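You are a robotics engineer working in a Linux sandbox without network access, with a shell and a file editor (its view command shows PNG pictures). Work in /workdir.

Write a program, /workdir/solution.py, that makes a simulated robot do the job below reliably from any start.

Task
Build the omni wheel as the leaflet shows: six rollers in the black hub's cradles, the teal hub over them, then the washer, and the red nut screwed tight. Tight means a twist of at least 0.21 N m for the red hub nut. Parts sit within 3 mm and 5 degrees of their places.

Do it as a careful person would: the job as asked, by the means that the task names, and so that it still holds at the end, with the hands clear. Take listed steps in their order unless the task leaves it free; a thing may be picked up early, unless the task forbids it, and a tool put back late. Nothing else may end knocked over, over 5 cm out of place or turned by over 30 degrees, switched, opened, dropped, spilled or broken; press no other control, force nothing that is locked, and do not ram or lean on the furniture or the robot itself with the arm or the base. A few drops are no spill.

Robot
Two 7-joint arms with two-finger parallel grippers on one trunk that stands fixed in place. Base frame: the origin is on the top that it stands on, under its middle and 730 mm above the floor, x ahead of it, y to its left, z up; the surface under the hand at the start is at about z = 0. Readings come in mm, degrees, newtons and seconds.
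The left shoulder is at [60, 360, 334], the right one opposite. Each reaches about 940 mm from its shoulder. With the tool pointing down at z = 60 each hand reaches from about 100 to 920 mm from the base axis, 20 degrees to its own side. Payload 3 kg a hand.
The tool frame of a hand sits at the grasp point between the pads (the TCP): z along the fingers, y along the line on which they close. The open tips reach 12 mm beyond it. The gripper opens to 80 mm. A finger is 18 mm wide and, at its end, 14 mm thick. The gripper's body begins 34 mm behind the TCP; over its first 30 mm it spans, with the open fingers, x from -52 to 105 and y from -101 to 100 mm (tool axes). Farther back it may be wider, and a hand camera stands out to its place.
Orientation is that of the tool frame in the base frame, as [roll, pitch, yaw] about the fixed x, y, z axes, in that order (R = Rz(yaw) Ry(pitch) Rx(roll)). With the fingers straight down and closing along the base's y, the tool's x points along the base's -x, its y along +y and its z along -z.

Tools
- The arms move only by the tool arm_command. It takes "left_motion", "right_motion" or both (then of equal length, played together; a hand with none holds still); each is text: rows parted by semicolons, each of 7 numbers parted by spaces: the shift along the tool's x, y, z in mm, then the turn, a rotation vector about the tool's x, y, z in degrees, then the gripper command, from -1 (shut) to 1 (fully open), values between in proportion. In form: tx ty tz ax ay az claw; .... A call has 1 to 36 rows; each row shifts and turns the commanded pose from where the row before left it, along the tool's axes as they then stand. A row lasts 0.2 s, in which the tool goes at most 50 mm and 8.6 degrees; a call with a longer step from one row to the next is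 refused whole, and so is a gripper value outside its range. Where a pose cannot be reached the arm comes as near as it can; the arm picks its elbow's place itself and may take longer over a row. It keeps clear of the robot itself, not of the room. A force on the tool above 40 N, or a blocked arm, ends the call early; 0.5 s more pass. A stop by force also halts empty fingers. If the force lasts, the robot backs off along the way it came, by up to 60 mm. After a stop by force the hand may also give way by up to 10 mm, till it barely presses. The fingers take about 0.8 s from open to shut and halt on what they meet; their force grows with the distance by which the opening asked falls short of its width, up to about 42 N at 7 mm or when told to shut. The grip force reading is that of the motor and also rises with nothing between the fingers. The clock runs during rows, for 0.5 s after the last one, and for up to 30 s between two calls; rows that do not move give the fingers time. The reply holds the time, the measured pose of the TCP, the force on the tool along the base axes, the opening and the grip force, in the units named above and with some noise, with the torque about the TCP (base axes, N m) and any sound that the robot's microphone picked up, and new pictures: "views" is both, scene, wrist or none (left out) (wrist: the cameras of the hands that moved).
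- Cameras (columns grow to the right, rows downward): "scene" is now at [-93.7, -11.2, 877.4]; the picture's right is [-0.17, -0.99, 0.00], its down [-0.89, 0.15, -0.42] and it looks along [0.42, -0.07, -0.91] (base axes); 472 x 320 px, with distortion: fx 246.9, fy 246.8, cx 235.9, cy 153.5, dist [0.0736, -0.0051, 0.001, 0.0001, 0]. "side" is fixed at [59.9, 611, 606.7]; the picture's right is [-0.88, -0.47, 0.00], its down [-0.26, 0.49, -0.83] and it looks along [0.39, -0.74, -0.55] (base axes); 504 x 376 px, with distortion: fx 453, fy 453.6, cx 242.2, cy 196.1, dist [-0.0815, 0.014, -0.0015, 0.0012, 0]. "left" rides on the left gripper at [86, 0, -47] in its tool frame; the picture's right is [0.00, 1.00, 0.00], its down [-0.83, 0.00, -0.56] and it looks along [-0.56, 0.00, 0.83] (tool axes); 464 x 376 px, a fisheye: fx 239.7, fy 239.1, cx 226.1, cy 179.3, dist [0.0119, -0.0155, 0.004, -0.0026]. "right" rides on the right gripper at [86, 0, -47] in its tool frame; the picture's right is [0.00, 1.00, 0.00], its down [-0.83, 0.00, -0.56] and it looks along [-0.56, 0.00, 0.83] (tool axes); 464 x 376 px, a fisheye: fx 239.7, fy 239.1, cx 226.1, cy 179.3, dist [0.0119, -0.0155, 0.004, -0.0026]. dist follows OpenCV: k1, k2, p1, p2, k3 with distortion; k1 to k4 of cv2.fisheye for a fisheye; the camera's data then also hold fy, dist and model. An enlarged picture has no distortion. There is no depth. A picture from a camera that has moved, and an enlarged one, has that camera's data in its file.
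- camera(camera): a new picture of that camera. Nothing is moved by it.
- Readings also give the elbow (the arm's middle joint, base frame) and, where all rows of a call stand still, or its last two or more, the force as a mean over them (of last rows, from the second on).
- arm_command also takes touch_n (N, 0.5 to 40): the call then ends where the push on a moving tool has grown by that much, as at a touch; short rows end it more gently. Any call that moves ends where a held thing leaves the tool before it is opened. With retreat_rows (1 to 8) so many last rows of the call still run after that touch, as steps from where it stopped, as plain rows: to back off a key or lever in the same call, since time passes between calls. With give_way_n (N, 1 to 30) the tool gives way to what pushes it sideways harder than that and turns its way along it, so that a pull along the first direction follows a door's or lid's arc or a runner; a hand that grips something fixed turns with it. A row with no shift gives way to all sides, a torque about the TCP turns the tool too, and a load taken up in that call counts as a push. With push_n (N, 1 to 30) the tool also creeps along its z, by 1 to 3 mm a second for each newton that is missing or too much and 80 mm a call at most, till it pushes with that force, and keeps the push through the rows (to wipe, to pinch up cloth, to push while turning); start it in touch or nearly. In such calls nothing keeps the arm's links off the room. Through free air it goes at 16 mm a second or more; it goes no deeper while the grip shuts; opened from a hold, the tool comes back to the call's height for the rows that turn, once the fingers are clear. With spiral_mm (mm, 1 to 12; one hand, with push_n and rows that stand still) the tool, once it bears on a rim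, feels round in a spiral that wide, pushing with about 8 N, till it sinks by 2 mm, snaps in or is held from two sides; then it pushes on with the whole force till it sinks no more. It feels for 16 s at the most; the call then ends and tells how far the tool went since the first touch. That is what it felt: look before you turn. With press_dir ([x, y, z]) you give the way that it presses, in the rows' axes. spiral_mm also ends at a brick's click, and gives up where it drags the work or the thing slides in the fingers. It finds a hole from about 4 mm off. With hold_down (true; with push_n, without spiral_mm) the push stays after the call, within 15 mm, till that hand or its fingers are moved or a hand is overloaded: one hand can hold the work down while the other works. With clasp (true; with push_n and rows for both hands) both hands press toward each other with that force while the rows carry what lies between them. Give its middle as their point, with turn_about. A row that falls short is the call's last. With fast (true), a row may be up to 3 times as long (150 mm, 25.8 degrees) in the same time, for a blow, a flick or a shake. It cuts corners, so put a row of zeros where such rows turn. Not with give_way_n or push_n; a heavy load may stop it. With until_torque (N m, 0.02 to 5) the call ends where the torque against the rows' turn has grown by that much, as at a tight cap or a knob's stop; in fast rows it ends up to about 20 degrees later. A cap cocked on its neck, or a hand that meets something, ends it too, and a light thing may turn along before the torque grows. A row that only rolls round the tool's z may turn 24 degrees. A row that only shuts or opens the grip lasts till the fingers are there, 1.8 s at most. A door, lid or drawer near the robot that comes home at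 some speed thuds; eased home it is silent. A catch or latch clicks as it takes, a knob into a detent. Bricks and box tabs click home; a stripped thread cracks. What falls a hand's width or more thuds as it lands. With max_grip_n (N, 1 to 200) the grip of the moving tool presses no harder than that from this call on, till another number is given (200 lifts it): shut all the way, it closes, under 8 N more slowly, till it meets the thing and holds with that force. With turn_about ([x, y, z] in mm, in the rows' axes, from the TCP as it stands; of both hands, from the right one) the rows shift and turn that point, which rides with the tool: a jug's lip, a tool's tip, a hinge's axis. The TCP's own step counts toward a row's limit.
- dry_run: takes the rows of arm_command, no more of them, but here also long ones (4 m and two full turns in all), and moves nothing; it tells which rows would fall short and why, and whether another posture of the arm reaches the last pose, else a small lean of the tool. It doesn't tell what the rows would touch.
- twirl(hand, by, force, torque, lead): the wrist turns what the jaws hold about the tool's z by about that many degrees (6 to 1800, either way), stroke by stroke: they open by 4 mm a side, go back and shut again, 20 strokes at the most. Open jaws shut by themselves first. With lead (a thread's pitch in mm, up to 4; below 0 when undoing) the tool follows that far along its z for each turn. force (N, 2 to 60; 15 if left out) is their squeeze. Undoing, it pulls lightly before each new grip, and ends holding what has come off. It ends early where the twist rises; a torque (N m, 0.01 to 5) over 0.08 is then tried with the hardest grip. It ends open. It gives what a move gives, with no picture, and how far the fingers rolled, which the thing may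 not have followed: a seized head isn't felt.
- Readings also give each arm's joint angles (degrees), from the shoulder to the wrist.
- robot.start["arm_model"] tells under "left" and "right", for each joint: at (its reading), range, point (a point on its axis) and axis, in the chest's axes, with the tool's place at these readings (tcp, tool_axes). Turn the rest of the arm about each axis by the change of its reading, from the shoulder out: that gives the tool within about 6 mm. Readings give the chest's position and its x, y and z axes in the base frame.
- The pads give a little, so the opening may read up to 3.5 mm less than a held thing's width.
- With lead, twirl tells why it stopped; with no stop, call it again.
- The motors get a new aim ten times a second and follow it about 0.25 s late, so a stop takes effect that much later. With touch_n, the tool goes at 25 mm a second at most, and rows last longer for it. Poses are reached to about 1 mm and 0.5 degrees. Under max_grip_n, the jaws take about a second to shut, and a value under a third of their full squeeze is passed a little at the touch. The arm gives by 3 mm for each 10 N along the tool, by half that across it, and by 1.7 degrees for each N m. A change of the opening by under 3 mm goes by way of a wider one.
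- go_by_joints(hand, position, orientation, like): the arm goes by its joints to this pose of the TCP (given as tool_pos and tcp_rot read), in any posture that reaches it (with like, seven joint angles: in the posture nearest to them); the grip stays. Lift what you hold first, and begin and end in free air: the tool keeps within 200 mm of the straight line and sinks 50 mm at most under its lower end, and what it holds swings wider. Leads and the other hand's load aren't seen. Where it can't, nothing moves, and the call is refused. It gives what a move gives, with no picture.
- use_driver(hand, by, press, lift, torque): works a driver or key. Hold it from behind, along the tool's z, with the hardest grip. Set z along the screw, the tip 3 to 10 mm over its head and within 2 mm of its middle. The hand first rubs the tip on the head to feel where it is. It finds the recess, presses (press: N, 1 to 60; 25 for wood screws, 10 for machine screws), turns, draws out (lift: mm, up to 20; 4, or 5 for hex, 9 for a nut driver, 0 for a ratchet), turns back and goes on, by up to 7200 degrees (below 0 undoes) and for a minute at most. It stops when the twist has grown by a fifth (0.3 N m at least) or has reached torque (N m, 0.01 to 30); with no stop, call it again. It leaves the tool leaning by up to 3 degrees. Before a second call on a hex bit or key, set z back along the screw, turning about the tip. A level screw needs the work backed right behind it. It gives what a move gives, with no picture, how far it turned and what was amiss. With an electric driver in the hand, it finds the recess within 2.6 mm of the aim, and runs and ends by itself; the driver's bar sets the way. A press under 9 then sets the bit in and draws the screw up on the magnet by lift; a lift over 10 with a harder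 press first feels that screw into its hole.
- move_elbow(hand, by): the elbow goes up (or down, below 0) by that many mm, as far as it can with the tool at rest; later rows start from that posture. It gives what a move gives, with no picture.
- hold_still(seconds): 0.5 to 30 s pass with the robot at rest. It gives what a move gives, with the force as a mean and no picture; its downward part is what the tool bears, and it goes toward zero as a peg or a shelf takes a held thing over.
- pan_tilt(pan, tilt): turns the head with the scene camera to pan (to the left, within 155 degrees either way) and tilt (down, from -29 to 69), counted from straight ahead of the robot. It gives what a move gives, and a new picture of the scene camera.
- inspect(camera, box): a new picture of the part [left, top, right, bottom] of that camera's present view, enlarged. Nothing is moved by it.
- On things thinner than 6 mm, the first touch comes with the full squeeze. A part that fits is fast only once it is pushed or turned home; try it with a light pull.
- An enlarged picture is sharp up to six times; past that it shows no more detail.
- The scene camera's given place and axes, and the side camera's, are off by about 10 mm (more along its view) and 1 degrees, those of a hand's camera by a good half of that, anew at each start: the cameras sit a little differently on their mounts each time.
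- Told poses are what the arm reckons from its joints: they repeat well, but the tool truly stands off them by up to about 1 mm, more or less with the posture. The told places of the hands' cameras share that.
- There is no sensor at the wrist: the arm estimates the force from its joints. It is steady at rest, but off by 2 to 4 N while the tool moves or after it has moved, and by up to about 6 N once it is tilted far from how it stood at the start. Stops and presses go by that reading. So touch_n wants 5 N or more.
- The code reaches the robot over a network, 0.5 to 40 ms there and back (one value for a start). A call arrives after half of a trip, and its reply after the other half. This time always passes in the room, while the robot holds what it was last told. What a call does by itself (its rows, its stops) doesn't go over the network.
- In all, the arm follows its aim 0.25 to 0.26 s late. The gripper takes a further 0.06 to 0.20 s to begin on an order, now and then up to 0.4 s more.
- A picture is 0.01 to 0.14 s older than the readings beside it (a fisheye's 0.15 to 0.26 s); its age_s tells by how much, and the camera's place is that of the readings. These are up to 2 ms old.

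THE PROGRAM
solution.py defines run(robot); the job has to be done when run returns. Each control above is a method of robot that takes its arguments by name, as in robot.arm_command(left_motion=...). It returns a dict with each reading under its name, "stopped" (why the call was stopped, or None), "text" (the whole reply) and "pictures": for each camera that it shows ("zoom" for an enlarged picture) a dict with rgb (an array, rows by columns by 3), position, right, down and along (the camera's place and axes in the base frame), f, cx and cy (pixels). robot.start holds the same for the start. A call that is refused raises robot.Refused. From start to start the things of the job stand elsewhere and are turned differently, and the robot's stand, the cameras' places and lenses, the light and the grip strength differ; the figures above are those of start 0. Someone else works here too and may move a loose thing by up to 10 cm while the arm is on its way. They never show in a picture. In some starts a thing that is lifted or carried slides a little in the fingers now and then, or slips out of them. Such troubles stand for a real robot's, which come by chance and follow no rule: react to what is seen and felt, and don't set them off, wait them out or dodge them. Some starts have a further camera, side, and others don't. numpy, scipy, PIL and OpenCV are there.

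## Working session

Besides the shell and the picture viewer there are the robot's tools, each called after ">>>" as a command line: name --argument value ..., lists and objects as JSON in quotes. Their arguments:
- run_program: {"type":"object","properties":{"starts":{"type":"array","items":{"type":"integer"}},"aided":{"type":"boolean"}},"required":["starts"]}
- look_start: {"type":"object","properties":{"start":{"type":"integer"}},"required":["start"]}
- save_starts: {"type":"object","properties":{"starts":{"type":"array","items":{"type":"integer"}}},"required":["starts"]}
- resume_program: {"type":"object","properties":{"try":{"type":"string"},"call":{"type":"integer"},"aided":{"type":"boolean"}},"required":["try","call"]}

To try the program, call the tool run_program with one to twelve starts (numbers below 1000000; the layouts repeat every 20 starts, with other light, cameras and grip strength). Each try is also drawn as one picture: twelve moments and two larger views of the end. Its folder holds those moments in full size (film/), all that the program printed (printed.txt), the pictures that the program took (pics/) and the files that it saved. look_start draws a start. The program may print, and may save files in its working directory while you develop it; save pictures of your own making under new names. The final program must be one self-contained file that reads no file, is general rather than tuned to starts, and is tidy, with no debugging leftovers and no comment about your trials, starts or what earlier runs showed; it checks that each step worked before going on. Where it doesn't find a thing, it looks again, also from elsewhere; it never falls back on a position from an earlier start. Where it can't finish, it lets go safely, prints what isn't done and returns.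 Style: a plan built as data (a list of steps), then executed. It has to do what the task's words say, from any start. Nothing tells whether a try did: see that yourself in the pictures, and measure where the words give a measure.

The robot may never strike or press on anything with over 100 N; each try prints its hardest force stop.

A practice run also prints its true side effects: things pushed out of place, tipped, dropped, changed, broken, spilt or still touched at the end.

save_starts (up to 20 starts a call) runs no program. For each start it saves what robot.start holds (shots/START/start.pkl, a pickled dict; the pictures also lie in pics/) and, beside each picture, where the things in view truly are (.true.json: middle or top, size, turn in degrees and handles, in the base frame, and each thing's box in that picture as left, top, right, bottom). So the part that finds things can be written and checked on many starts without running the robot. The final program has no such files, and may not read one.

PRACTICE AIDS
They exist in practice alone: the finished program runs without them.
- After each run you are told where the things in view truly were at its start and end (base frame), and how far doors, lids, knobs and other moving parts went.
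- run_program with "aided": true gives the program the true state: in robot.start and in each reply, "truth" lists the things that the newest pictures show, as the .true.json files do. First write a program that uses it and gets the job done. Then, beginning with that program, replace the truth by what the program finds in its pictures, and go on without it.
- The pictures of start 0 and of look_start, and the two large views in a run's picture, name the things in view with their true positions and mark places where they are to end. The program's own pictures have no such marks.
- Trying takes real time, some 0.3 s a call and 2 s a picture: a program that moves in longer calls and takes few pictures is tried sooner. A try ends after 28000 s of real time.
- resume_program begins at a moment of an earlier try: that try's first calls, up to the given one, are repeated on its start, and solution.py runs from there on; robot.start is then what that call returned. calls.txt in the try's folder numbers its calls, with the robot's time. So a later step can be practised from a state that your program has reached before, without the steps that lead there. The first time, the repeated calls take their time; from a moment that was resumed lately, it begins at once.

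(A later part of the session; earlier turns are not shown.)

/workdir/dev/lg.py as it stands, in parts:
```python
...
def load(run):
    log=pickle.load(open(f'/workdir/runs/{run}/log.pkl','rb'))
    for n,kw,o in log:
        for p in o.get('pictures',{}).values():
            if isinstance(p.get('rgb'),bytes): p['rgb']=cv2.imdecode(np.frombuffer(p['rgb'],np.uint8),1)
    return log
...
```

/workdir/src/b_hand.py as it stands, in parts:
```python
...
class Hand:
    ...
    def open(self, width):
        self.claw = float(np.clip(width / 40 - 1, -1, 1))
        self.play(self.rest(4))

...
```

```bash
cd /workdir; cat dev/harness.py dev/rep.py dev/off.py dev/t_plan.py; cat /tmp/v.py /tmp/n.py; ls dev runs | head -100
```

```text
# ---- practice harness
import pickle, time as _time, traceback
class _Tap:
    def __init__(s, robot):
        for n in SIDES:
            if n not in robot.start['pictures']: robot.start['pictures'][n] = robot.camera(camera=n)['pictures'][n]
        s._r = robot; s.start = robot.start; s.Refused = robot.Refused; s.log = [('start', {}, robot.start)]; s.truth = robot.start.get('truth'); s.note = ''
    def __getattr__(s, name):
        f = getattr(s._r, name)
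        def call(**kw):
            try:
                o = f(**kw)
            except s.Refused as e:
                s.log.append((name, kw, {'refused': str(e)})); print('   REFUSED', name, e); raise
            s.log.append((name, dict(kw, note=s.note, state=_state()), o))
            if 'truth' in o: s.truth = o['truth']
            if o.get('stopped') and 'torque grew' not in o['stopped']: print('   [%d] %s stopped: %s' % (len(s.log) - 1, name, o['stopped'].split('; the commanded')[0].replace('the force on the tool changed by as much as was asked', 'touch')))
            if name in ('twirl',) or any('sound' in k or 'hear' in k for k in o):
                print('   [%d] %s:' % (len(s.log) - 1, name), ' | '.join(l for l in o['text'].split('\n') if not l.startswith(('left_', 'right_', 'chest', 'head', 'left j', 'right j'))))
            return o
        return call
_run = run
def run(robot):
    t = _Tap(robot); globals()['TAP'] = t
    try:
        _run(t)
    except Exception:
        traceback.print_exc(file=__import__('sys').stdout)
    finally:
        for n, kw, o in t.log:
            for p in o.get('pictures', {}).values():
                if 'rgb' in p and not isinstance(p['rgb'], bytes):
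                    p['rgb'] = cv2.imencode('.png', p['rgb'])[1].tobytes()
        pickle.dump(_FITS, open('fits.pkl', 'wb'))
        pickle.dump(t.log, open('log.pkl', 'wb'))
np.set_printoptions(suppress=True, precision=2, linewidth=170)
_NAMES = {'roller': 'orange roller', 'teal hub': 'teal upper hub', 'washer': 'steel hub washer', 'nut': 'red hub nut'}
def _true(kind, T):
    c = [t for t in (TAP.truth or []) if t['name'] == _NAMES[kind.name]]
    if not c: return 'no truth'
    t = min(c, key=lambda t: norm(np.array(t['centre']) - T[:3, 3]))
    return 'err %s true yaw %s tilt %s z %s' % (np.round(T[:3, 3] - t['centre'], 1), t['yaw'], t['tilt'], t['foot_top_z'])
def _desc(kind, T):
    tilt = 90 - angle(T[:3, 0], UP) if kind is ROLLER else angle(T[:3, 2], UP)
    return '%s %s yaw %.1f tilt %.1f' % (kind.name, np.round(T[:3, 3], 1), bearing(T[:3, 0]), tilt)
_FITS = []
def compare(tag, kind, T, share, hand=None):
    i = max(k for k, e in enumerate(TAP.log) if e[2].get('pictures')); h = JOB.hand
    _FITS.append(dict(i=i, tag=tag, kind=kind.name, T=T, share=share, mount=h.mount, tool=h.tool, fingers=h.fingers(), hub=JOB.bench.hub.copy(), truth=[t for t in (TAP.truth or []) if t['name'] == _NAMES[kind.name]]))
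    extra = ''
    if hand is not None:
        G = inv(hand.tool) @ T; extra = ' in hand %s axis %s' % (G[:3, 3], np.degrees(G[:3, kind.axis]).round(1))
    print('   [%d] %s %s share %.2f | %s%s' % (len(TAP.log) - 1, tag, _desc(kind, T), share, _true(kind, T), extra))
_shown = set()
def show(bench):
    for p in bench.parts:
        k = p.pose.tobytes()
        if k not in _shown and not bench.seated(p):
            _shown.add(k); print('   seen', _desc(p.kind, p.pose), '|', _true(p.kind, p.pose))
    print('[%d] survey t=%.0f cpu=%.0f: %d parts, %d seated' % (len(TAP.log) - 1, [o['clock'] for _, _, o in TAP.log if 'clock' in o][-1], _time.process_time(), len(bench.parts), sum(bench.seated(p) for p in bench.parts)))

JOB = None
_KINDS = {k.name: k for k in (ROLLER, TEAL_HUB, WASHER, NUT)}
def _state():
    j = JOB
    if j is None or j.bench is None: return None
    b = j.bench
    return dict(hand=j.hand and j.hand.name, hands=[(h.mount, h.calibrated, h.claw) for h in j.hands], hub=b.hub.copy(), leaflet=b.leaflet, bulky=b.bulky, parts=[(p.kind.name, p.pose) for p in b.parts])
def attach(job):
    globals()['JOB'] = job
    clock = job.robot.start.get('clock', 0)
    if clock > 1:
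        import json, os
        name = open('/workdir/dev/resume.txt').read().split()[0]
        if name == 'none': return
        log = pickle.load(open(f'/workdir/runs/{name}/log.pkl', 'rb'))
        k = min((i for i, e in enumerate(log) if 'clock' in e[2]), key=lambda i: abs(log[i][2]['clock'] - clock))
        st = log[min(k + 1, len(log) - 1)][1]['state']; print('restored', name, k, clock, log[k][2]['clock'])
        job.bench = b = Bench(st['hub']); b.leaflet = st['leaflet']; b.bulky = st['bulky']; b.parts = [Part(_KINDS[n], T) for n, T in st['parts']]
        for h, (m, c, claw) in zip(job.hands, log[k][1]['state']['hands']):
            h.mount, h.calibrated, h.claw = m, c, claw
            if h.name == st['hand']: job.hand = h
def tell(tag, h):
    T = {t['name']: t for t in (TAP.truth or [])}
    n, b = T.get('red hub nut', {}), T.get('black lower hub', {})
    print('   ', tag, h.read('tool_pos')[2], 'j7', h.posture[6], 'op', h.opening, h.read('grasp_force'), 'F', h.read('ft_force'), 'nut', n.get('yaw'), n.get('centre'), 'hub', b.get('yaw'), b.get('tilt'))
def rep(f,a,b):
    f='/workdir/src/'+f; s=open(f).read(); assert s.count(a)==1,(f,s.count(a),a); open(f,'w').write(s.replace(a,b))
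def between(f,a,b,new):
    f='/workdir/src/'+f; s=open(f).read(); i=s.index(a); j=s.index(b,i) if b else len(s); open(f,'w').write(s[:i]+new+s[j:])
import sys, pickle, numpy as np, types
sys.path.insert(0,'/workdir/dev'); import lg
def world(run, at=-1, file='/workdir/solution.py'):
    S = types.ModuleType('S'); exec(compile(open(file).read(), file, 'exec'), S.__dict__)
    log = lg.load(run)
    at = at % len(log)
    class R:
        start = log[0][2]; Refused = RuntimeError; note = ''
        def dry_run(s, **k): return {'text': ''}
    rd = dict(log[0][2])
    for n, kw, o in log[:at + 1]: rd.update({k: v for k, v in o.items() if k != 'pictures'})
    S.attach = lambda job: None
    job = S.Job(R())
    job.hands[0].readings.update(rd)
    st = log[at][1]['state']
    job.bench = b = S.Bench(st['hub']); b.leaflet = st['leaflet']; b.bulky = st['bulky']; b.parts = [S.Part(S._KINDS[n], T) for n, T in st['parts']]
    for h, (m, c, claw) in zip(job.hands, st['hands']):
        h.mount, h.calibrated, h.claw = m, c, claw
        if h.name == st['hand']: job.hand = h
    return S, job, log
import sys,time,json,glob,types; sys.path.insert(0,'dev'); sys.path.insert(0,'.')
import pickle
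import solution as S
from solution import *
def layout(s):
    th={}
    for f in glob.glob(f'shots/{s}/pics/*.true.json'):
        for t in json.load(open(f))['things']: th[t['name'],tuple(t['centre'])]=t
    return list(th.values())
class Fake:
    def __init__(s,st): s.start=st
    def dry_run(s,**k): return {'text':'ok'}
def put(job,h,T):
    q=h.arm.solve([T])[0][0]; r=h.readings
    r[h.name+'_tool_pos']=T[:3,3].copy(); r[h.name+'_tcp_rot']=Rotation.from_matrix(T[:3,:3]).as_euler('xyz',degrees=True); r[h.name+'_joint angles']=q
def setup(s):
    job=Job(Fake(pickle.load(open(f'shots/{s}/start.pkl','rb')))); th=layout(s)
    w=[t for t in th if 'washer' in t['name']][0]['centre']; hub=pose([w[0]-40,w[1]+245,0]); b=job.bench=Bench(hub)
    l=[t for t in th if 'leaflet' in t['name']][0]; b.leaflet=pose(l['centre'][:2]+[0])@turn('z',l['yaw']+90)@pose([-96.5,0,0])
    b.bulky=moved(hub,[box((138,390),(-590,-248),(0,95))])
    for t in th:
        c=np.array(t['centre'],float)
        if 'roller' in t['name']:
            T=pose(c)@turn('z',t['yaw'])
            if 11<c[2]<17: T=max((T@turn('y',a) for a in(37,-37)),key=lambda X:b.gap(ROLLER,X))
            b.parts.append(Part(ROLLER,T))
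        if 'teal' in t['name'] or 'nut' in t['name']:
            k=TEAL_HUB if 'teal' in t['name'] else NUT
            T=max((pose(c)@turn('z',h)@turn('y',t['tilt'])@turn('z',t['yaw']+30-h) for h in range(0,360,10)),key=lambda X:b.gap(k,X))
            b.parts.append(Part(k,T))
    b.parts.append(Part(WASHER,hub@WASHER_POST))
    return job
def parkall(job):
    for h in job.hands: put(job,h,downward([400,360*h.side,520],-90*h.side))
def go(s):
    job=setup(s); b=job.bench; parkall(job); job.hand=job.hands[0]; out=[]; t0=time.time()
    for kind in (ROLLER,TEAL_HUB,WASHER,NUT):
        for _ in range(12):
            if not b.free_seats(kind): break
            parkall(job); put(job,job.hand,job.lookout(job.hand)); t=time.time()
            c=job.choose(b.loose(kind),True); d=bool(c)
            try: c=c or job.next_move(kind)
            except Setback: pass
            if not c: out.append(f'!!NO {kind.name} {[p.pose[:3,3] for p in b.loose(kind)]}'); break
            h,part,g=c; k0=kind; kind=part.kind; job.hand=h; parkall(job); put(job,h,job.lookout(h)); h.readings[h.name+'_opening']=g.opening
            r1=job.planner().route(backed(g.tool,STAND_OFF)); b.forget(part); put(job,h,backed(g.tool,STAND_OFF)); h.readings[h.name+'_opening']=g.grip.width
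            P=job.planner(); load=balls(apply(g.grip.hold,kind.balls[:,:3]),1.0); r2=None
            for drop in itertools.islice(P.drops(kind,g.grip.hold,g.grip.width,b.free_seats(kind) if d else P.spare_places(kind,job.hands),h.tool),6):
                r2=P.route(raised(drop.tool,35),load)
                if r2: break
            b.parts.append(Part(kind,levelled(kind,drop.place)))
            put(job,h,backed(drop.tool,STAND_OFF)); r3=job.planner().route(job.lookout(h))
            out.append(f"{h.name[0]}:{kind.name[:2]}{'' if d else '*'} c{g.cost:.0f} L{leans(g.tool[None])[0]:.0f}/{leans(drop.tool[None])[0]:.0f}"+('E' if g.grip.width==39 else '')+''.join(' !!R%d'%k for k,r in enumerate((r1,r2,r3)) if not r)+('K' if g.grip.skew else '')); kind=k0
    print(s,f'{time.time()-t0:.0f}s',' | '.join(out),flush=True)
if __name__=='__main__':
    for s in map(int,sys.argv[1:]): go(s)
import sys,pickle; sys.path.insert(0,'/workdir/dev'); import lg, numpy as np
log=lg.load(sys.argv[1]); a,b=int(sys.argv[2]),int(sys.argv[3])
P=[(i,p) for i,n,p in lg.pics(log) if a<=i<=b]
print([(i,p['rgb'].shape) for i,p in P])
lg.sheet([np.clip((p['rgb']/255.)**0.6*255,0,255).astype(np.uint8) for i,p in P],int(sys.argv[4]),'/tmp/v.png',float(sys.argv[5]),[i for i,p in P])
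import sys,pickle; 
log=pickle.load(open(f'/workdir/runs/{sys.argv[1]}/log.pkl','rb'))
for i,(n,kw,o) in enumerate(log):
    if 'until_torque' in kw or (i>int(sys.argv[2]) and n=='arm_command' and ' -1.000;' in str(kw.get('left_motion',kw.get('right_motion'))) and 'max_grip_n' not in kw):
        h='left' if 'left_motion' in kw else 'right'
        print(i,kw.get('until_torque'),o['stopped'] and o['stopped'][:150],o[h+'_wrist_torque'],o[h+'_ft_force'],o[h+'_joint angles'])
dev:
base.py
collect1.py
exp2.py
exp3.py
exp_head.py
grid.py
harness.py
lg.py
meas.py
mk.py
mont.py
mounts.pkl
off.py
plot.py
rep.py
resume.txt
t_cal.py
t_dims.py
t_find.py
t_leaf.py
t_ortho.py
t_plan.py
t_shape.py
t_wash.py
why.py
x1.py
x2.py
x3.py
x4.py
x5.py

runs:
002_start1
003_start0
004_start0
005_start0
006_start0
007_start13
007_start17
007_start2
007_start7
008_start17
009_start17
010_start19
011_start19
012_start19
013_start19
014_start19
015_start19
016_start19
017_start19
018_start19
019_start19
020_start0
020_start1
020_start13
020_start19
020_start2
020_start7
021_start19
022_start19
023_start7
024_start19
025_start19
026_start119
026_start139
026_start159
026_start179
026_start199
026_start219
026_start239
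026_start259
026_start39
026_start59
026_start79
026_start99
027_start99
028_start99
029_start99
030_start99
031_start99
032_start99
033_start99
034_start99
035_start99
036_start1003
036_start1010
036_start1013
036_start1016
```

```bash
cd /workdir; cut -c1-220 runs/036_start1016/printed.txt | head -150
```

```text
left mount [-4.41  0.15  2.29] [ 0.61  0.16 -0.36] hub [329.52 -69.73   8.  ] 0.61 yaw -0.07978237291484871
   seen teal hub [ 337.8 -189.7   21.7] yaw 42.5 tilt 5.8 | err [1.8 0.3 1.7] true yaw -107.0 tilt 6 z [8.0, 33.0]
   seen nut [ 231.9 -135.5   17.2] yaw -5.5 tilt 22.7 | err [ 0.9 -0.5  2.2] true yaw 161.0 tilt 0 z [8.0, 21.0]
   seen roller [340.5  88.3  18.1] yaw 157.8 tilt -5.7 | err [0.5 0.3 0.1] true yaw -22.0 tilt 4 z [7.0, 29.0]
   seen roller [337.1 166.7  18.1] yaw 20.9 tilt 4.2 | err [ 0.1 -0.3  0.1] true yaw -159.0 tilt 4 z [7.0, 29.0]
   seen roller [236.6 -42.3  18. ] yaw -59.6 tilt -4.1 | err [ 1.6 -0.3  0. ] true yaw 120.0 tilt 4 z [7.0, 29.0]
   seen roller [245.4 232.   10.8] yaw 171.8 tilt -12.4 | err [ 1.4 -1.   0.8] true yaw 177.0 tilt 4 z [-1.0, 21.0]
   seen roller [223.5 172.5  18.1] yaw 7.7 tilt -6.0 | err [ 1.5 -0.5  0.1] true yaw 6.0 tilt 4 z [7.0, 29.0]
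   seen roller [446.1 193.6  10. ] yaw 37.9 tilt -1.9 | err [ 1.1 -0.4 -0. ] true yaw 38.0 tilt 4 z [-1.0, 21.0]
[40] survey t=49 cpu=9: 8 parts, 0 seated
plan left roller [236.59 -42.34  18.01] cost 0.4 lean [4.12] grip 0.0 30.0
   [45] close roller [236.8 -42.4  17.8] yaw -59.6 tilt -3.7 share 1.00 | err [ 1.8 -0.4 -0.2] true yaw 120.0 tilt 4 z [7.0, 29.0]
   gripped 18.7 16.6
   [54] held roller [238.4 -43.8  57.5] yaw -57.1 tilt -3.7 share 1.00 | err [ 1.4  0.2 -0.5] true yaw 123.0 tilt 4 z [46.0, 69.0] in hand [-0.28 -0.64  8.08] axis [57.2 -2.5 -0.4]
   [58] held roller [294.1 -90.4  44.4] yaw -59.8 tilt -0.5 share 0.97 | err [1.1 0.6 0.4] true yaw 120.0 tilt 8 z [33.0, 55.0] in hand [-0.35 -1.04  8.61] axis [57.2 -2.5  0.3]
   [64] arm_command stopped: stopped in row 11 (left hand): touch
   lowered [ 0.06  0.27 -0.58] [-0.3, -1.4, 0.9] lean [9.34]
   [67] seated roller [293.4 -90.8  19.2] yaw -60.3 tilt 0.3 share 0.87 | err [ 1.4 -0.8  0.2] true yaw 120.0 tilt 9 z [8.0, 30.0]
[73] survey t=104 cpu=12: 8 parts, 1 seated
plan left roller [446.13 193.58   9.95] cost 1.8 lean [8.22] grip 0.0 30.0
   [77] close roller [447.4 194.    9.9] yaw 38.5 tilt -4.1 share 1.00 | err [ 2.4  0.  -0.1] true yaw 38.0 tilt 4 z [-1.0, 21.0]
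   gripped 18.7 15.7
   [86] held roller [453.3 190.6  49.1] yaw 39.0 tilt -4.1 share 0.93 | err [1.3 0.6 0.1] true yaw 39.0 tilt 4 z [38.0, 60.0] in hand [-0.43  1.02  7.99] axis [57.3 -0.4  0.2]
   [90] held roller [294.3 -49.4  44.5] yaw 60.2 tilt 0.5 share 0.91 | err [1.3 0.6 0.5] true yaw 60.0 tilt 16 z [32.0, 56.0] in hand [-0.09  0.97  7.72] axis [57.3 -0.3 -0.5]
   lowered [-0.12 -0.59 -0.1 ] [-0.3, -0.4, 4.6] lean [9.39]
   [99] seated roller [292.7 -49.4  19.7] yaw -120.1 tilt 0.1 share 0.86 | err [1.7 0.6 0.7] true yaw 60.0 tilt 30 z [6.0, 32.0]
[104] survey t=150 cpu=14: 8 parts, 2 seated
plan right roller [223.48 172.54  18.14] cost 0.7 lean [6.03] grip 0.0 30.0
right mount [-1.87  0.94  6.56] [-0.33  0.35  0.32] hub [327.32 -69.67   8.  ] 0.33 yaw 0.43888322354967735
   [134] close roller [221.6 173.4  17.9] yaw 6.1 tilt -4.0 share 1.00 | err [-0.4  0.4 -0.1] true yaw 6.0 tilt 4 z [7.0, 29.0]
   gripped 18.4 15.7
   [143] held roller [224.3 173.4  57.9] yaw 6.3 tilt -3.9 share 1.00 | err [-1.7  0.4 -0.1] true yaw 6.0 tilt 4 z [47.0, 69.0] in hand [-0.12  0.1   8.43] axis [57.3 -0.2 -0.3]
   [147] held roller [327.4 -28.   44.9] yaw 0.5 tilt -0.1 share 1.00 | err [-0.6  1.  -0.1] true yaw 0.0 tilt 8 z [34.0, 56.0] in hand [ 0.58 -0.22  8.59] axis [57.3 -0.1 -0.1]
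   [153] arm_command stopped: stopped in row 10 (right hand): touch
   lowered [-0.03 -0.42 -0.49] [0.8, 0.9, 1.3] lean [8.7]
   [156] seated roller [327.5 -28.3  19.1] yaw 180.0 tilt 0.1 share 0.88 | err [-0.5  0.7  0.1] true yaw 0.0 tilt 0 z [9.0, 29.0]
   seen roller [293.3 -48.9  19. ] yaw -120.1 tilt 0.0 | err [2.3 1.1 0. ] true yaw 60.0 tilt 30 z [6.0, 32.0]
[161] survey t=234 cpu=19: 8 parts, 2 seated
plan right roller [245.35 232.02  10.83] cost 2.8 lean [12.01] grip 1.0 25.0
   [165] close roller [243.1 233.2  10.1] yaw 177.4 tilt -3.7 share 1.00 | err [-0.9  0.2  0.1] true yaw 177.0 tilt 4 z [-1.0, 21.0]
   gripped 18.4 15.6
   [174] held roller [248.  240.2  48.8] yaw 177.6 tilt -4.2 share 1.00 | err [-1.   0.2 -0.2] true yaw 177.0 tilt 4 z [38.0, 60.0] in hand [ 0.53 -0.39  9.25] axis [56.4 -0.1 10.3]
   [178] held roller [362.8 -48.2  43.6] yaw 120.4 tilt 0.6 share 1.00 | err [-1.2  0.8  0.6] true yaw 120.0 tilt 4 z [33.0, 53.0] in hand [ 0.44 -0.31  8.5 ] axis [56.4 -0.2  9.8]
   [184] arm_command stopped: stopped in row 10 (right hand): touch
   lowered [-0.01 -0.    0.35] [1.4, 0.8, 1.8] lean [12.34]
   [187] seated roller [363.6 -48.5  19.3] yaw 120.3 tilt -0.0 share 0.89 | err [-0.4  0.5  0.3] true yaw 120.0 tilt 0 z [9.0, 29.0]
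[192] survey t=278 cpu=22: 8 parts, 4 seated
plan right roller [337.15 166.69  18.11] cost 3.6 lean [4.16] grip 2.0 25.0
   [196] close roller [335.3 167.7  18.1] yaw 21.0 tilt 4.0 share 1.00 | err [-1.7  0.7  0.1] true yaw -159.0 tilt 4 z [7.0, 29.0]
   gripped 18.4 15.4
   [203] held roller [332.7 166.8  57.5] yaw 21.1 tilt 3.3 share 1.00 | err [-1.3  0.8 -0.5] true yaw -159.0 tilt 4 z [47.0, 69.0] in hand [ 6.06 -0.38  8.23] axis [57.3  0.   0.7]
   [207] held roller [363.3 -91.1  43.5] yaw -119.4 tilt 0.9 share 0.96 | err [-0.7 -0.1  0.5] true yaw 61.0 tilt 9 z [32.0, 55.0] in hand [6.59 0.07 7.8 ] axis [57.3  0.1 -0.2]
   [212] arm_command stopped: stopped in row 8 (right hand): touch
   lowered [-0.   -0.66  4.37] [1.7, 0.5, 2.1] lean [9.47]
   [214] held roller [364.4 -89.7  39.5] yaw -121.0 tilt -16.0 share 0.96 | err [-0.6  0.3  0.5] true yaw 59.0 tilt 19 z [23.0, 56.0] in hand [ 6.94 -0.22  7.46] axis [55.1 -1.  15.6]
   [220] arm_command stopped: stopped in row 7 (right hand): touch
   lowered [-0.39 -0.83  5.56] [2.2, 0.1, 1.2] lean [19.19]
   [222] held roller [364.1 -89.5  40. ] yaw -121.4 tilt -13.7 share 0.98 | err [-0.9  0.5  0. ] true yaw 58.0 tilt 18 z [24.0, 56.0] in hand [6.91 0.06 7.23] axis [49.8 -1.7 28.2]
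   [225] arm_command stopped: stopped in row 6 (right hand): touch
   lowered [-0.47 -0.35  8.37] [-0.6, 1.0, 0.0] lean [30.81]
   [227] held roller [363.5 -89.6  39.7] yaw -120.9 tilt -9.3 share 0.88 | err [-0.5  0.4 -0.3] true yaw 59.0 tilt 13 z [26.0, 54.0] in hand [6.45 0.04 7.15] axis [44.6 -1.7 36. ]
   [233] arm_command stopped: stopped in row 7 (right hand): touch
   lowered [-0.11  0.53  6.16] [0.6, -0.2, 2.8] lean [40.53]
   [235] held roller [364.6 -91.9  39.8] yaw -120.5 tilt -3.4 share 0.85 | err [-0.4  0.1 -0.2] true yaw 58.0 tilt 14 z [25.0, 54.0] in hand [ 7.28 -0.11  6.98] axis [42.3 -1.1 38.7]
   [241] arm_command stopped: stopped in row 4 (right hand): touch
   lowered [-0.31 -0.09 10.38] [0.0, 0.4, 2.6] lean [46.73]
   [243] held roller [364.6 -89.1  39.6] yaw -120.6 tilt -1.6 share 0.87 | err [-0.4 -0.1  0.6] true yaw 58.0 tilt 21 z [24.0, 54.0] in hand [ 7.47 -0.12  6.44] axis [41.4 -1.1 39.6]
   [249] arm_command stopped: stopped in row 4 (right hand): touch
   lowered [-0.34 -0.64 11.28] [0.2, -0.5, 1.6] lean [48.11]
   [251] held roller [364.  -90.3  38.8] yaw -119.3 tilt 0.0 share 0.85 | err [-0.  -0.3 -0.2] true yaw 59.0 tilt 21 z [24.0, 53.0] in hand [7.38 0.14 6.87] axis [41.5 -1.  39.5]
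   [257] arm_command stopped: stopped in row 4 (right hand): touch
   lowered [ 0.67 -0.31 11.19] [-0.3, 0.2, 2.4] lean [48.09]
   [259] held roller [363.2 -90.1  39.3] yaw -116.7 tilt 0.3 share 0.87 | err [-0.8 -0.1  0.3] true yaw 61.0 tilt 21 z [24.0, 53.0] in hand [7.22 0.23 6.84] axis [41.7 -0.9 39.3]
   [261] arm_command stopped: stopped in row 3 (right hand): touch
   lowered [ 0.56  0.51 13.95] [1.2, 0.0, 0.0] lean [51.47]
six rollers in the cradles: the roller will not go into its place
   [263] arm_command stopped: stopped in row 3 (right hand): touch
   seen roller [358.4 -85.6  18.1] yaw 57.1 tilt -0.2 | err [-1.6  2.4 -5.9] true yaw 57.0 tilt 0 z [14.0, 34.0]
[271] survey t=381 cpu=28: 8 parts, 4 seated
plan right roller [358.36 -85.63  18.06] cost 11.1 lean [16.] grip 7.0 25.0
   [275] close roller [359.3 -88.4  24.5] yaw 57.3 tilt -0.1 share 0.83 | err [-0.7 -0.4  0.5] true yaw 57.0 tilt 0 z [14.0, 34.0]
   gripped 18.4 15.7
   [284] held roller [364.3 -90.9  62.8] yaw 57.3 tilt 0.3 share 0.80 | err [-0.7  0.1 -0.2] true yaw 57.0 tilt 1 z [53.0, 73.0] in hand [-0.08 -0.19 12.11] axis [-57.3   0.2  -0.2]
   [288] held roller [363.9 -89.9  44.4] yaw 60.6 tilt 0.2 share 0.97 | err [-0.1  1.1  0.4] true yaw 61.0 tilt 3 z [34.0, 55.0] in hand [-0.34  0.2  11.54] axis [-57.3   0.3  -0.2]
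   [294] arm_command stopped: stopped in row 10 (right hand): touch
   lowered [ 0.15 -0.05  0.26] [0.5, 0.5, 0.9] lean [5.5]
   [297] seated roller [364.2 -91.   19.4] yaw 60.9 tilt -0.6 share 0.86 | err [-0.8 -0.   0.4] true yaw 61.0 tilt 0 z [9.0, 29.0]
[302] survey t=427 cpu=37: 8 parts, 5 seated
plan right roller [340.46  88.26  18.05] cost 6.6 lean [5.88] grip 4.0 30.0
   [306] close roller [338.9  88.7  18. ] yaw 158.1 tilt -4.5 share 1.00 | err [-1.1  0.7  0. ] true yaw -22.0 tilt 4 z [7.0, 29.0]
   gripped 18.4 16.3
   [315] held roller [341.8  83.9  57.7] yaw 157.5 tilt -4.3 share 0.98 | err [-0.2 -0.1 -0.3] true yaw -23.0 tilt 6 z [46.0, 69.0] in hand [-9.98 -0.32  8.9 ] axis [56.4  0.7  9.9]
   [318] held roller [247.2  18.   53.3] yaw -179.5 tilt 0.1 share 1.00 | err [-0.8  0.  -0.7] true yaw 0.0 tilt 3 z [43.0, 64.0] in hand [-9.7  -0.45  8.74] axis [56.4  0.7  9.9]
   seen roller [246.9  17.9  18. ] yaw -179.6 tilt -0.0 | err [-1.1  0.9 -0. ] true yaw 1.0 tilt 4 z [7.0, 29.0]
[327] survey t=465 cpu=42: 8 parts, 5 seated
plan right roller [246.86  17.95  17.98] cost 0.5 lean [0.] grip 0.0 30.0
   [331] close roller [247.3  17.2  18. ] yaw -179.2 tilt 3.9 share 1.00 | err [-0.7  0.2  0. ] true yaw 1.0 tilt 4 z [7.0, 29.0]
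   gripped 18.4 15.8
   [340] held roller [249.6  20.   57.9] yaw -179.3 tilt 4.1 share 1.00 | err [-0.4 -0.  -0.1] true yaw 1.0 tilt 4 z [47.0, 69.0] in hand [-0.34 -0.5   7.79] axis [57.3  0.3 -0.5]
   [344] held roller [ 327.5 -112.2   44. ] yaw -179.8 tilt -0.2 share 0.96 | err [-0.5 -0.2  0. ] true yaw 0.0 tilt 11 z [33.0, 55.0] in hand [-0.03 -0.26  8.22] axis [57.3  0.3 -0.3]
   [350] arm_command stopped: stopped in row 10 (right hand): touch
   lowered [-0.12 -0.25 -0.56] [0.3, 0.6, 3.8] lean [7.65]
   [353] seated roller [ 327.6 -111.4   19.3] yaw 0.4 tilt 0.2 share 0.87 | err [-0.4  0.6  0.3] true yaw 0.0 tilt 0 z [9.0, 29.0]
[358] survey t=505 cpu=43: 8 parts, 6 seated
plan right teal hub [ 337.76 -189.65   21.73] cost 2.2 lean [5.78] grip 0.0 42.0
   [362] close teal hub [ 335.9 -189.6   20.8] yaw 42.7 tilt 5.8 share 0.95 | err [-0.1  0.4  0.8] true yaw -107.0 tilt 6 z [8.0, 33.0]
   gripped 31.0 15.6
   [371] held teal hub [ 336.7 -185.3   60.5] yaw 42.7 tilt 5.7 share 0.97 | err [-0.3  0.7  0.5] true yaw -107.0 tilt 6 z [48.0, 72.0] in hand [-0.23 -0.11 13.17] axis [  0.2   0.2 -57.3]
   [375] held teal hub [327.5 -69.   73.3] yaw 0.3 tilt 0.3 share 0.90 | err [-0.5  1.   0.3] true yaw -150.0 tilt 0 z [65.0, 81.0] in hand [-0.23 -0.31 13.46] axis [ -0.    0.2 -57.3]
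   [381] arm_command stopped: stopped in row 20 (right hand): touch
   lowered [0.02 0.2  0.34] [1.8, 1.0, 1.3] lean [0.16]
   [384] seated teal hub [327.6 -69.4  30. ] yaw 0.6 tilt 0.4 share 0.76 | err [-0.4  0.6 -0. ] true yaw -149.0 tilt 0 z [22.0, 37.0]
[389] survey t=554 cpu=44: 8 parts, 7 seated
   [390] find washer [ 367.5 -314.6   18.6] yaw 0.4 tilt 1.3 share 1.05 | err [-0.5  0.4 -0.4] true yaw -90.0 tilt 0 z [17.0, 20.0]
plan right washer [ 367.48 -314.59   18.55] cost 3.1 lean [10.01] grip 1.0 38.0
   [394] close washer [ 368.  -314.7   19. ] yaw 0.4 tilt 0.3 share 0.99 | err [ 0.   0.3 -0. ] true yaw -90.0 tilt 0 z [17.0, 20.0]
   gripped 26.6 16.3
   [400] held washer [ 374.6 -314.7   57.6] yaw 0.4 tilt 0.5 share 1.01 | err [-0.4  0.3 -0.4] true yaw -90.0 tilt 0 z [56.0, 59.0] in hand [-0.25 -0.34  9.84] axis [  9.4  -0.5 -56.5]
   [404] held washer [326.3 -69.6  73.7] yaw 30.7 tilt 0.3 share 1.03 | err [-0.7  0.4 -0.3] true yaw -60.0 tilt 1 z [72.0, 75.0] in hand [ 0.05 -0.41  9.52] axis [  9.4  -0.1 -56.5]
   [408] arm_command stopped: stopped in row 14 (right hand): touch
   lowered [0.24 0.25 2.2 ] [0.0, 0.5, 2.2] lean [9.42]
   [411] seated washer [327.6 -69.4  39.2] yaw 0.4 tilt 0.8 share 1.02 | err [-0.4  0.6  0.2] true yaw -60.0 tilt 0 z [37.0, 40.0]
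[416] survey t=591 cpu=47: 9 parts, 8 seated
plan right nut [ 231.87 -135.53   17.16] cost 3.6 lean [13.07] grip 1.0 38.0
   [420] close nut [ 230.5 -134.8   15.1] yaw 6.9 tilt 3.4 share 0.78 | err [-0.5  0.2  0.1] true yaw 161.0 tilt 0 z [8.0, 21.0]
   gripped 27.0 16.5
   [425] held nut [ 239.5 -128.    54.3] yaw 2.5 tilt 1.3 share 0.87 | err [-0.5 -0.   0.3] true yaw 161.0 tilt 1 z [47.0, 60.0] in hand [-0.29  0.21 10.62] axis [ 16.8   0.9 -54.8]
   [429] held nut [327.1 -69.9  84.2] yaw 15.4 tilt 0.6 share 0.93 | err [-0.9  0.1  1.2] true yaw 173.0 tilt 0 z [77.0, 90.0] in hand [-0.07 -0.15 10.4 ] axis [ 16.4   0.9 -54.9]
   [435] arm_command stopped: stopped in row 11 (right hand): touch
   lowered [0.1  0.33 3.86] [0.2, 1.6, 1.1] lean [16.63]
   [437] held nut [327.  -70.   80.6] yaw 13.2 tilt 5.2 share 0.96 | err [-1.  -0.   1.6] true yaw 174.0 tilt 5 z [71.0, 87.0] in hand [ 0.74 -0.21  9.95] axis [ 11.    0.8 -56.2]
   [443] arm_command stopped: stopped in row 11 (right hand): touch
   lowered [-0.28 -0.28  4.72] [1.6, 1.4, 1.2] lean [11.11]
   [445] held nut [328.  -69.3  79. ] yaw 14.4 tilt 1.0 share 0.95 | err [-1.  -0.3  1. ] true yaw 176.0 tilt 1 z [71.0, 85.0] in hand [ 0.6   0.03 10.06] axis [ 10.1   0.7 -56.4]
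   [451] arm_command stopped: stopped in row 10 (right hand): touch
   lowered [-0.16  0.05  4.35] [1.5, 0.5, 1.1] lean [10.17]
   [453] held nut [327.8 -68.4  80.2] yaw 14.5 tilt 3.3 share 0.98 | err [-1.2 -0.4  1.2] true yaw 178.0 tilt 3 z [72.0, 87.0] in hand [ 0.52 -0.04 10.1 ] axis [  7.1   0.7 -56.9]
   [456] arm_command stopped: stopped in row 12 (right hand): touch
   lowered [-0.33  0.17  0.19] [0.7, 1.7, 2.4] lean [7.14]
   [459] seated nut [327.1 -70.4  55.2] yaw -4.6 tilt 1.0 share 0.82 | err [-0.9 -0.4  1.2] true yaw 179.0 tilt 0 z [47.0, 60.0]
   [470] nut nut [329.2 -69.8  54.5] yaw 1.5 tilt 0.6 share 0.91 | err [1.2 0.2 0.5] true yaw 179.0 tilt 0 z [47.0, 60.0]
    take 62.6 j7 99.4 op 27.0 20.4 F [-0.1, -1.8, -1.1] nut 178.0 [328.0, -70.0, 54.0] hub -90.0 0
    take 62.3 j7 71.6 op 27.0 21.7 F [-0.1, -2.1, -0.3] nut -122.0 [328.0, -70.0, 53.0] hub -90.0 0
    take 61.1 j7 70.1 op 27.4 20.3 F [-0.9, -0.8, 0.8] nut -60.0 [328.0, -70.0, 52.0] hub -90.0 0
    take 60.2 j7 70.1 op 27.0 22.0 F [-0.6, -2.5, -0.1] nut 0.0 [328.0, -70.0, 51.0] hub -90.0 0
    take 59.3 j7 68.8 op 27.0 22.6 F [-1.6, -2.0, -0.3] nut 60.0 [328.0, -70.0, 50.0] hub -90.0 0
    take 57.8 j7 68.1 op 27.4 20.0 F [-0.2, -1.8, -0.3] nut 120.0 [328.0, -70.0, 49.0] hub -90.0 0
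    take 56.5 j7 68.5 op 26.6 22.1 F [-1.2, -1.9, -0.2] nut -180.0 [329.0, -70.0, 48.0] hub -90.0 0
    take 56.0 j7 69.3 op 27.0 19.6 F [-0.3, -1.1, -0.8] nut -120.0 [329.0, -70.0, 47.0] hub -90.0 0
    take 55.4 j7 87.2 op 27.4 28.0 F [-1.5, -2.3, -0.6] nut 139.0 [328.0, -70.0, 46.0] hub -90.0 0
```

```bash
cd /workdir; tail -60 runs/036_start1010/printed.txt | cut -c1-200; python3 /tmp/n.py 036_start1010 300 | cut -c1-260
```

```text
   gripped 18.5 16.3
   [224] held roller [254.7 298.9  49.1] yaw 44.8 tilt -4.7 share 0.98 | err [-0.3 -0.1  0.1] true yaw -135.0 tilt 91 z [38.0, 61.0] in hand [-0.26 -0.08  8.48] axis [57.3 -0.   0.6]
   [228] held roller [293.2   1.4  44.9] yaw 60.0 tilt -0.1 share 0.96 | err [ 0.2 -0.6 -0.1] true yaw -120.0 tilt 93 z [35.0, 55.0] in hand [0.12 0.47 8.44] axis [57.3 -0.1  0.4]
   [234] arm_command stopped: stopped in row 6 (right hand): touch
   lowered [0.45 0.56 9.2 ] [-0.5, -0.9, 0.2] lean [9.19]
   [236] held roller [291.3   1.1  39.3] yaw 60.8 tilt 4.3 share 0.98 | err [0.3 0.1 0.3] true yaw -119.0 tilt 93 z [28.0, 51.0] in hand [-0.06  0.27  8.6 ] axis [57.2 -0.2 -4. ]
   [239] arm_command stopped: stopped in row 10 (right hand): touch
   lowered [ 0.73  0.18 -0.45] [-0.4, -1.1, 0.5] lean [10.46]
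   [242] seated roller [292.4   1.5  19.1] yaw -120.0 tilt 0.0 share 0.87 | err [0.4 0.5 0.1] true yaw -120.0 tilt 90 z [9.0, 29.0]
[248] survey t=345 cpu=27: 8 parts, 5 seated
plan right roller [444.6  -42.22  10.04] cost 13.2 lean [5.41] grip 11.0 45.0
   [252] close roller [445.3 -43.4   9.9] yaw 112.8 tilt 3.8 share 1.00 | err [ 0.3 -0.4 -0.1] true yaw -67.0 tilt 4 z [-1.0, 21.0]
   gripped 18.5 17.3
   [261] held roller [449.9 -43.6  49.1] yaw 145.7 tilt 3.5 share 1.00 | err [-0.1 -0.6  0.1] true yaw -35.0 tilt 5 z [38.0, 61.0] in hand [-1.29 -0.29  7.61] axis [57.2 -3.   0.6]
   [265] held roller [328.  -61.8  44.2] yaw 179.7 tilt 0.5 share 0.96 | err [-0.   0.2  0.2] true yaw 0.0 tilt 7 z [33.0, 56.0] in hand [-0.7  -0.16  7.68] axis [57.2 -3.   0.4]
   [271] arm_command stopped: stopped in row 11 (right hand): touch
   lowered [-0.1   0.54 -0.22] [0.4, -0.6, 0.3] lean [6.99]
   [274] seated roller [328.  -61.2  18.9] yaw -0.1 tilt 0.4 share 0.88 | err [ 0.  -0.2 -0.1] true yaw 0.0 tilt 0 z [9.0, 29.0]
[279] survey t=386 cpu=30: 8 parts, 6 seated
plan right teal hub [ 309.54 -144.76   21.69] cost 2.7 lean [5.92] grip 0.0 42.0
   [283] close teal hub [ 310.7 -146.4   20.6] yaw 40.9 tilt 5.8 share 0.86 | err [-0.3 -0.4  0.6] true yaw 71.0 tilt 6 z [6.0, 35.0]
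   gripped 30.7 17.2
   [292] held teal hub [ 308.  -143.2   61.1] yaw 41.0 tilt 5.6 share 0.87 | err [-0.  -0.2  0.1] true yaw 71.0 tilt 6 z [47.0, 75.0] in hand [-0.26 -0.34 12.22] axis [  1.    0.2 -57.3]
   [296] held teal hub [327.2 -20.   74.5] yaw 59.7 tilt 0.3 share 0.89 | err [ 0.2  0.  -0.5] true yaw 90.0 tilt 0 z [67.0, 82.0] in hand [-0.7   0.14 12.88] axis [  1.    0.2 -57.3]
   [299] arm_command stopped: stopped in row 22 (right hand): touch
   lowered [ 0.03 -0.   -0.33] [0.1, 0.4, 0.1] lean [1.03]
   [302] seated teal hub [327.8 -20.2  29.7] yaw 0.2 tilt 0.1 share 0.73 | err [-0.2 -0.2 -0.3] true yaw 90.0 tilt 0 z [22.0, 37.0]
[307] survey t=424 cpu=32: 8 parts, 7 seated
   [308] find washer [ 367.7 -264.6   17.9] yaw -0.0 tilt 1.6 share 1.07 | err [-0.3  0.4 -1.1] true yaw -90.0 tilt 0 z [17.0, 20.0]
plan right washer [ 367.75 -264.63   17.94] cost 3.1 lean [11.19] grip 1.0 38.0
   [312] close washer [ 368.2 -265.1   18.2] yaw -0.0 tilt 0.6 share 1.04 | err [ 0.2 -0.1 -0.8] true yaw -90.0 tilt 0 z [17.0, 20.0]
   gripped 27.0 16.9
   [318] held washer [ 374.4 -263.7   58.3] yaw -0.0 tilt 1.5 share 1.03 | err [0.4 0.3 0.3] true yaw -90.0 tilt 2 z [56.0, 61.0] in hand [ 0.47 -0.07  8.38] axis [  9.3   1.6 -56.5]
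   [322] held washer [327.  -19.4  72.8] yaw 15.3 tilt 0.7 share 0.97 | err [ 0.   0.6 -0.2] true yaw -74.0 tilt 1 z [72.0, 75.0] in hand [ 0.07 -0.39  8.94] axis [  9.7   2.2 -56.4]
   [328] arm_command stopped: stopped in row 14 (right hand): touch
   lowered [ 0.18 -0.11  3.67] [0.7, -1.8, 1.3] lean [10.02]
   [331] seated washer [327.1 -20.1  39.5] yaw -0.0 tilt 1.7 share 1.02 | err [ 0.1 -0.1  0.5] true yaw -75.0 tilt 0 z [37.0, 40.0]
[336] survey t=463 cpu=35: 9 parts, 8 seated
plan left nut [ 255.87 -243.78   14.66] cost 0.1 lean [1.32] grip 0.0 38.0
   [344] close nut [ 256.9 -243.9   15.2] yaw 4.2 tilt 0.5 share 0.89 | err [-0.1  1.1  0.2] true yaw 103.0 tilt 0 z [8.0, 21.0]
   gripped 27.0 16.9
   [352] held nut [ 255.9 -242.9   55. ] yaw 3.2 tilt 0.4 share 0.92 | err [-1.1  1.1  1. ] true yaw 104.0 tilt 0 z [48.0, 61.0] in hand [0.9  1.46 9.63] axis [ -0.5   0.7 -57.3]
   [356] held nut [326.6 -19.8  84. ] yaw 5.9 tilt 0.3 share 0.82 | err [-0.4  1.2  1. ] true yaw 101.0 tilt 1 z [77.0, 90.0] in hand [1.22 1.63 9.42] axis [ -0.6   0.8 -57.3]
   [362] arm_command stopped: stopped in row 12 (left hand): touch
   lowered [-0.56  0.03  0.62] [2.1, -1.0, 0.4] lean [0.96]
   [365] seated nut [327.2 -19.1  55.2] yaw -1.8 tilt 0.5 share 0.94 | err [-0.8  0.9  1.2] true yaw 95.0 tilt 0 z [47.0, 60.0]
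   [370] nut nut [327.7 -19.4  54.2] yaw -1.5 tilt 0.4 share 0.98 | err [-0.3  0.6  0.2] true yaw 95.0 tilt 0 z [47.0, 60.0]
    take 64.1 j7 99.5 op 26.6 22.3 F [2.6, 0.5, 1.8] nut 95.0 [327.0, -19.0, 54.0] hub -90.0 0
    take 62.7 j7 70.0 op 27.0 21.8 F [2.3, -0.9, -0.1] nut 155.0 [327.0, -19.0, 53.0] hub -90.0 0
    take 60.5 j7 68.9 op 27.4 21.9 F [3.0, -1.2, 0.0] nut -144.0 [328.0, -19.0, 52.0] hub -90.0 0
    take 61.0 j7 67.6 op 26.6 22.0 F [2.2, -1.5, 2.6] nut -84.0 [327.0, -19.0, 51.0] hub -90.0 1
    take 59.4 j7 66.7 op 27.0 21.4 F [-0.3, -1.3, -1.7] nut -25.0 [327.0, -19.0, 50.0] hub -90.0 0
    take 57.9 j7 67.1 op 27.4 22.1 F [2.7, -4.0, 1.2] nut 36.0 [327.0, -19.0, 49.0] hub -90.0 0
    take 57.9 j7 79.3 op 27.0 22.3 F [2.4, -0.1, 0.3] nut -128.0 [327.0, -19.0, 48.0] hub -90.0 0
    felt True 57.8 j7 48.3 op 27.0 20.9 F [1.4, -1.0, 1.3] nut -165.0 [327.0, -19.0, 48.0] hub -90.0 0
    take 56.5 j7 97.8 op 27.4 21.9 F [-1.0, -2.0, 0.0] nut -165.0 [328.0, -19.0, 48.0] hub -90.0 0
    take 57.0 j7 93.7 op 27.0 22.2 F [2.3, -0.6, -1.2] nut 120.0 [327.0, -19.0, 48.0] hub -90.0 0
   [444] nut nut [327.9 -18.4  47.4] yaw -0.9 tilt 1.0 share 0.79 | err [ 0.9  0.6 -0.6] true yaw 45.0 tilt 0 z [41.0, 54.0]
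[449] survey t=641 cpu=37: 9 parts, 9 seated
The wheel is built and its nut is tight.
317 None None [0.16, -0.04, -0.14] [0.2, -2.7, -2.9] [12.7, 5.3, 4.0, 161.9, 0.0, 22.1, 1.9]
320 None None [0.23, -0.26, -0.02] [-0.6, -2.5, 0.0] [30.8, 14.3, 18.9, 144.0, 0.1, 30.9, 19.1]
323 None None [0.16, -0.07, -0.02] [0.7, -1.6, 0.9] [30.6, 15.8, 18.7, 143.9, 0.1, 29.5, 18.9]
324 None None [0.18, -0.07, -0.04] [1.1, -2.3, 1.4] [30.7, 15.9, 18.7, 143.8, 0.1, 29.6, 19.0]
325 None None [0.36, -0.18, -0.03] [0.0, -3.2, 1.5] [30.4, 16.0, 18.9, 143.5, 0.6, 30.0, 18.5]
326 None None [0.35, -0.17, -0.02] [0.0, -3.1, 1.2] [30.4, 16.0, 18.9, 143.5, 0.6, 30.0, 18.5]
327 None None [0.2, -0.07, -0.02] [-0.5, -2.4, -0.2] [30.6, 15.8, 18.7, 143.9, 0.1, 29.6, 18.9]
328 None stopped in row 14 (right hand): the force on the tool changed by as much as was asked; the commanded pose now lies on the row's line, as far along as  [-0.02, 0.02, 0.09] [0.7, -1.8, 1.3] [31.5, 19.5, 17.4, 143.2, -1.8, 26.6, 20.1]
351 None None [0.06, 0.1, 0.05] [1.4, -0.3, 1.3] [66.0, 37.5, 6.2, 106.8, -6.9, 36.4, 80.5]
354 None None [-0.07, 0.21, -0.03] [2.4, 0.1, 2.2] [49.3, 13.4, 5.2, 143.8, -5.0, 23.0, 60.0]
357 None None [-0.3, 0.05, 0.09] [0.8, 0.9, -0.9] [48.5, 15.1, 5.6, 143.3, -6.5, 22.2, 55.1]
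358 None None [-0.11, 0.31, 0.0] [2.6, 0.3, -1.1] [48.2, 15.0, 5.9, 143.7, -6.1, 21.5, 54.8]
359 None None [-0.1, 0.35, -0.12] [2.2, 0.5, -0.8] [48.5, 15.2, 5.6, 143.1, -6.6, 22.2, 55.2]
360 None None [-0.17, 0.29, -0.07] [2.2, -0.2, 0.0] [48.5, 15.1, 5.6, 143.3, -6.5, 22.2, 55.1]
361 None None [-0.24, 0.23, -0.16] [1.6, 1.6, -2.6] [48.8, 15.1, 5.4, 143.8, -7.0, 21.1, 55.7]
362 None stopped in row 12 (left hand): the force on the tool changed by as much as was asked; the commanded pose now lies on the row's line, as far along as t [-0.06, 0.53, 0.15] [2.1, -1.0, 0.4] [48.7, 18.3, 5.2, 143.0, -7.2, 18.9, 55.6]
379 0.18 None [-0.04, 0.07, -0.05] [-0.1, 1.7, 2.8] [-4.1, 32.1, 51.5, 139.2, -54.1, 31.0, -160.9]
387 0.18 None [0.03, 0.16, -0.17] [4.6, -3.4, 2.4] [-8.2, 35.8, 55.3, 138.5, -59.1, 34.2, -192.1]
395 0.18 None [-0.16, 0.04, -0.07] [0.2, 0.9, -1.1] [-8.0, 36.2, 55.0, 138.4, -59.9, 34.2, -194.0]
403 0.18 None [-0.09, 0.12, 0.04] [2.5, -3.2, 2.2] [-8.2, 36.4, 55.2, 138.4, -60.1, 34.1, -195.2]
411 0.18 None [-0.16, 0.36, -0.06] [2.8, 0.7, 0.4] [-8.7, 37.2, 55.7, 138.2, -61.5, 34.7, -194.1]
419 0.18 stopped in row 8 (left hand): the torque grew by the amount asked; the commanded pose is now the measured one [0.23, 0.05, 0.07] [1.6, -0.9, 0.8] [12.8, 25.1, 35.9, 140.8, -39.0, 23.3, -74.0]
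427 0.21 stopped in row 10 (left hand): the torque grew by the amount asked; the commanded pose is now the measured one [-0.15, 0.28, 0.17] [1.4, -1.0, 1.3] [42.9, 19.5, 10.0, 143.0, -10.0, 18.1, 48.3]
435 None None [0.08, 0.03, -0.03] [-0.5, -1.0, 0.0] [39.6, 20.0, 12.8, 142.8, -14.3, 18.5, 33.4]
441 None None [0.12, 0.12, 0.02] [1.6, -3.7, 0.1] [38.3, 20.0, 13.9, 143.0, -14.4, 17.9, 29.6]
```

```bash
cd /workdir; grep -n -A3 "plan.*nut" runs/036_start1013/printed.txt | cut -c1-200; python3 - <<'E'
import pickle
log=pickle.load(open('runs/036_start1013/log.pkl','rb'))
k=0
for i,(n,kw,o) in enumerate(log):
    if n=='dry_run' and 'fall short' in o['text']:
        k+=1
        if k%9==1: print(i,[a for a in kw if 'motion' in a],o['text'][:700].replace('\n',' | '))
print(k)
E
```

```text
128:plan left nut [ 103.03 -173.73    7.25] cost 1.8 lean [5.15] grip 0.0 38.0
129-red nut on the thread: the left hand has no clear way
130-   seen nut [ 103.2 -173.9    6.9] yaw -34.8 tilt 2.8 | err [-0.8  0.1 -0.1] true yaw -126.0 tilt 0 z [0.0, 13.0]
131-[438] survey t=606 cpu=60: 9 parts, 8 seated
132:plan left nut [ 103.18 -173.86    6.91] cost 0.9 lean [2.85] grip 0.0 38.0
133-red nut on the thread: the left hand has no clear way
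134-[449] survey t=612 cpu=61: 9 parts, 8 seated
135:plan left nut [ 103.18 -173.86    6.91] cost 4.9 lean [2.85] grip 0.0 38.0
136-red nut on the thread: the left hand has no clear way
137-   seen nut [ 103.5 -173.     6.9] yaw 0.8 tilt 2.9 | err [-0.5  1.  -0.1] true yaw -126.0 tilt 0 z [0.0, 13.0]
138-[461] survey t=619 cpu=63: 9 parts, 8 seated
139:plan left nut [ 103.54 -173.02    6.91] cost 4.8 lean [2.87] grip 0.0 38.0
140-red nut on the thread: the left hand has no clear way
141-   seen nut [ 103.  -175.1    8.5] yaw 49.2 tilt 14.7 | err [-1.  -1.1  1.5] true yaw -126.0 tilt 0 z [0.0, 13.0]
142-[481] survey t=632 cpu=66: 9 parts, 8 seated
143:plan left nut [ 102.97 -175.1     8.46] cost 3.8 lean [6.96] grip 2.0 38.0
144-red nut on the thread: the left hand has no clear way
145-   seen nut [ 103.  -174.3    6.9] yaw 3.7 tilt 2.5 | err [-1.  -0.3 -0.1] true yaw -126.0 tilt 0 z [0.0, 13.0]
146-[498] survey t=647 cpu=68: 9 parts, 8 seated
147:plan left nut [ 103.01 -174.27    6.86] cost 7.1 lean [21.46] grip 3.3 33.0
148-   [502] close nut [ 102.4 -173.     7.4] yaw -136.6 tilt 3.7 share 0.74 | err [-1.6  1.   0.4] true yaw -126.0 tilt 0 z [0.0, 13.0]
149-   gripped 27.0 16.0
150-   [512] held nut [ 113.  -169.6   45.5] yaw -137.1 tilt 1.9 share 0.95 | err [-1.   0.4  0.5] true yaw -126.0 tilt 1 z [38.0, 52.0] in hand [-4.96  0.77 11.49] axis [ 17.2  -1.7 -54.6]
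419 ['left_motion'] left hand would fall short: row 28 (row 28: the arm would meet the robot's body; short by 8.0 mm and 4.0 degrees; no clear posture reaches the last pose from here; it does with the tool turned by [-15.0, 0.0, 1.0] degrees about the base axes)
428 ['left_motion'] left hand would fall short: row 28 (row 28: the arm would meet the robot's body; short by 8.0 mm and 4.0 degrees; no clear posture reaches the last pose from here; it does with the tool turned by [-15.0, 0.0, 1.0] degrees about the base axes)
442 ['left_motion'] left hand would fall short: row 24 (row 24: the arm would meet the robot's body; short by 18.0 mm and 1.0 degrees; no clear posture reaches the last pose from here; it does with the tool turned by [-15.0, 1.0, 0.0] degrees about the base axes)
455 ['left_motion'] left hand would fall short: row 28, 29, 30 (row 28: the arm would meet the robot's body; short by 10.0 mm and 9.0 degrees; no clear posture reaches the last pose from here; it does with the tool turned by [-10.0, 11.0, 0.0] degrees about the base axes)
469 ['left_motion'] left hand would fall short: row 20 (row 20: the arm would meet the robot's body; short by 14.0 mm and 3.0 degrees; no clear posture reaches the last pose from here; it does with the tool turned by [-15.0, 0.0, 0.0] degrees about the base axes)
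489 ['left_motion'] left hand would fall short: row 26, 27, 28, 29, 30 (row 26: the arm would meet the other arm; short by 11.0 mm and 6.0 degrees; another posture of the arm reaches the last pose)
51
```

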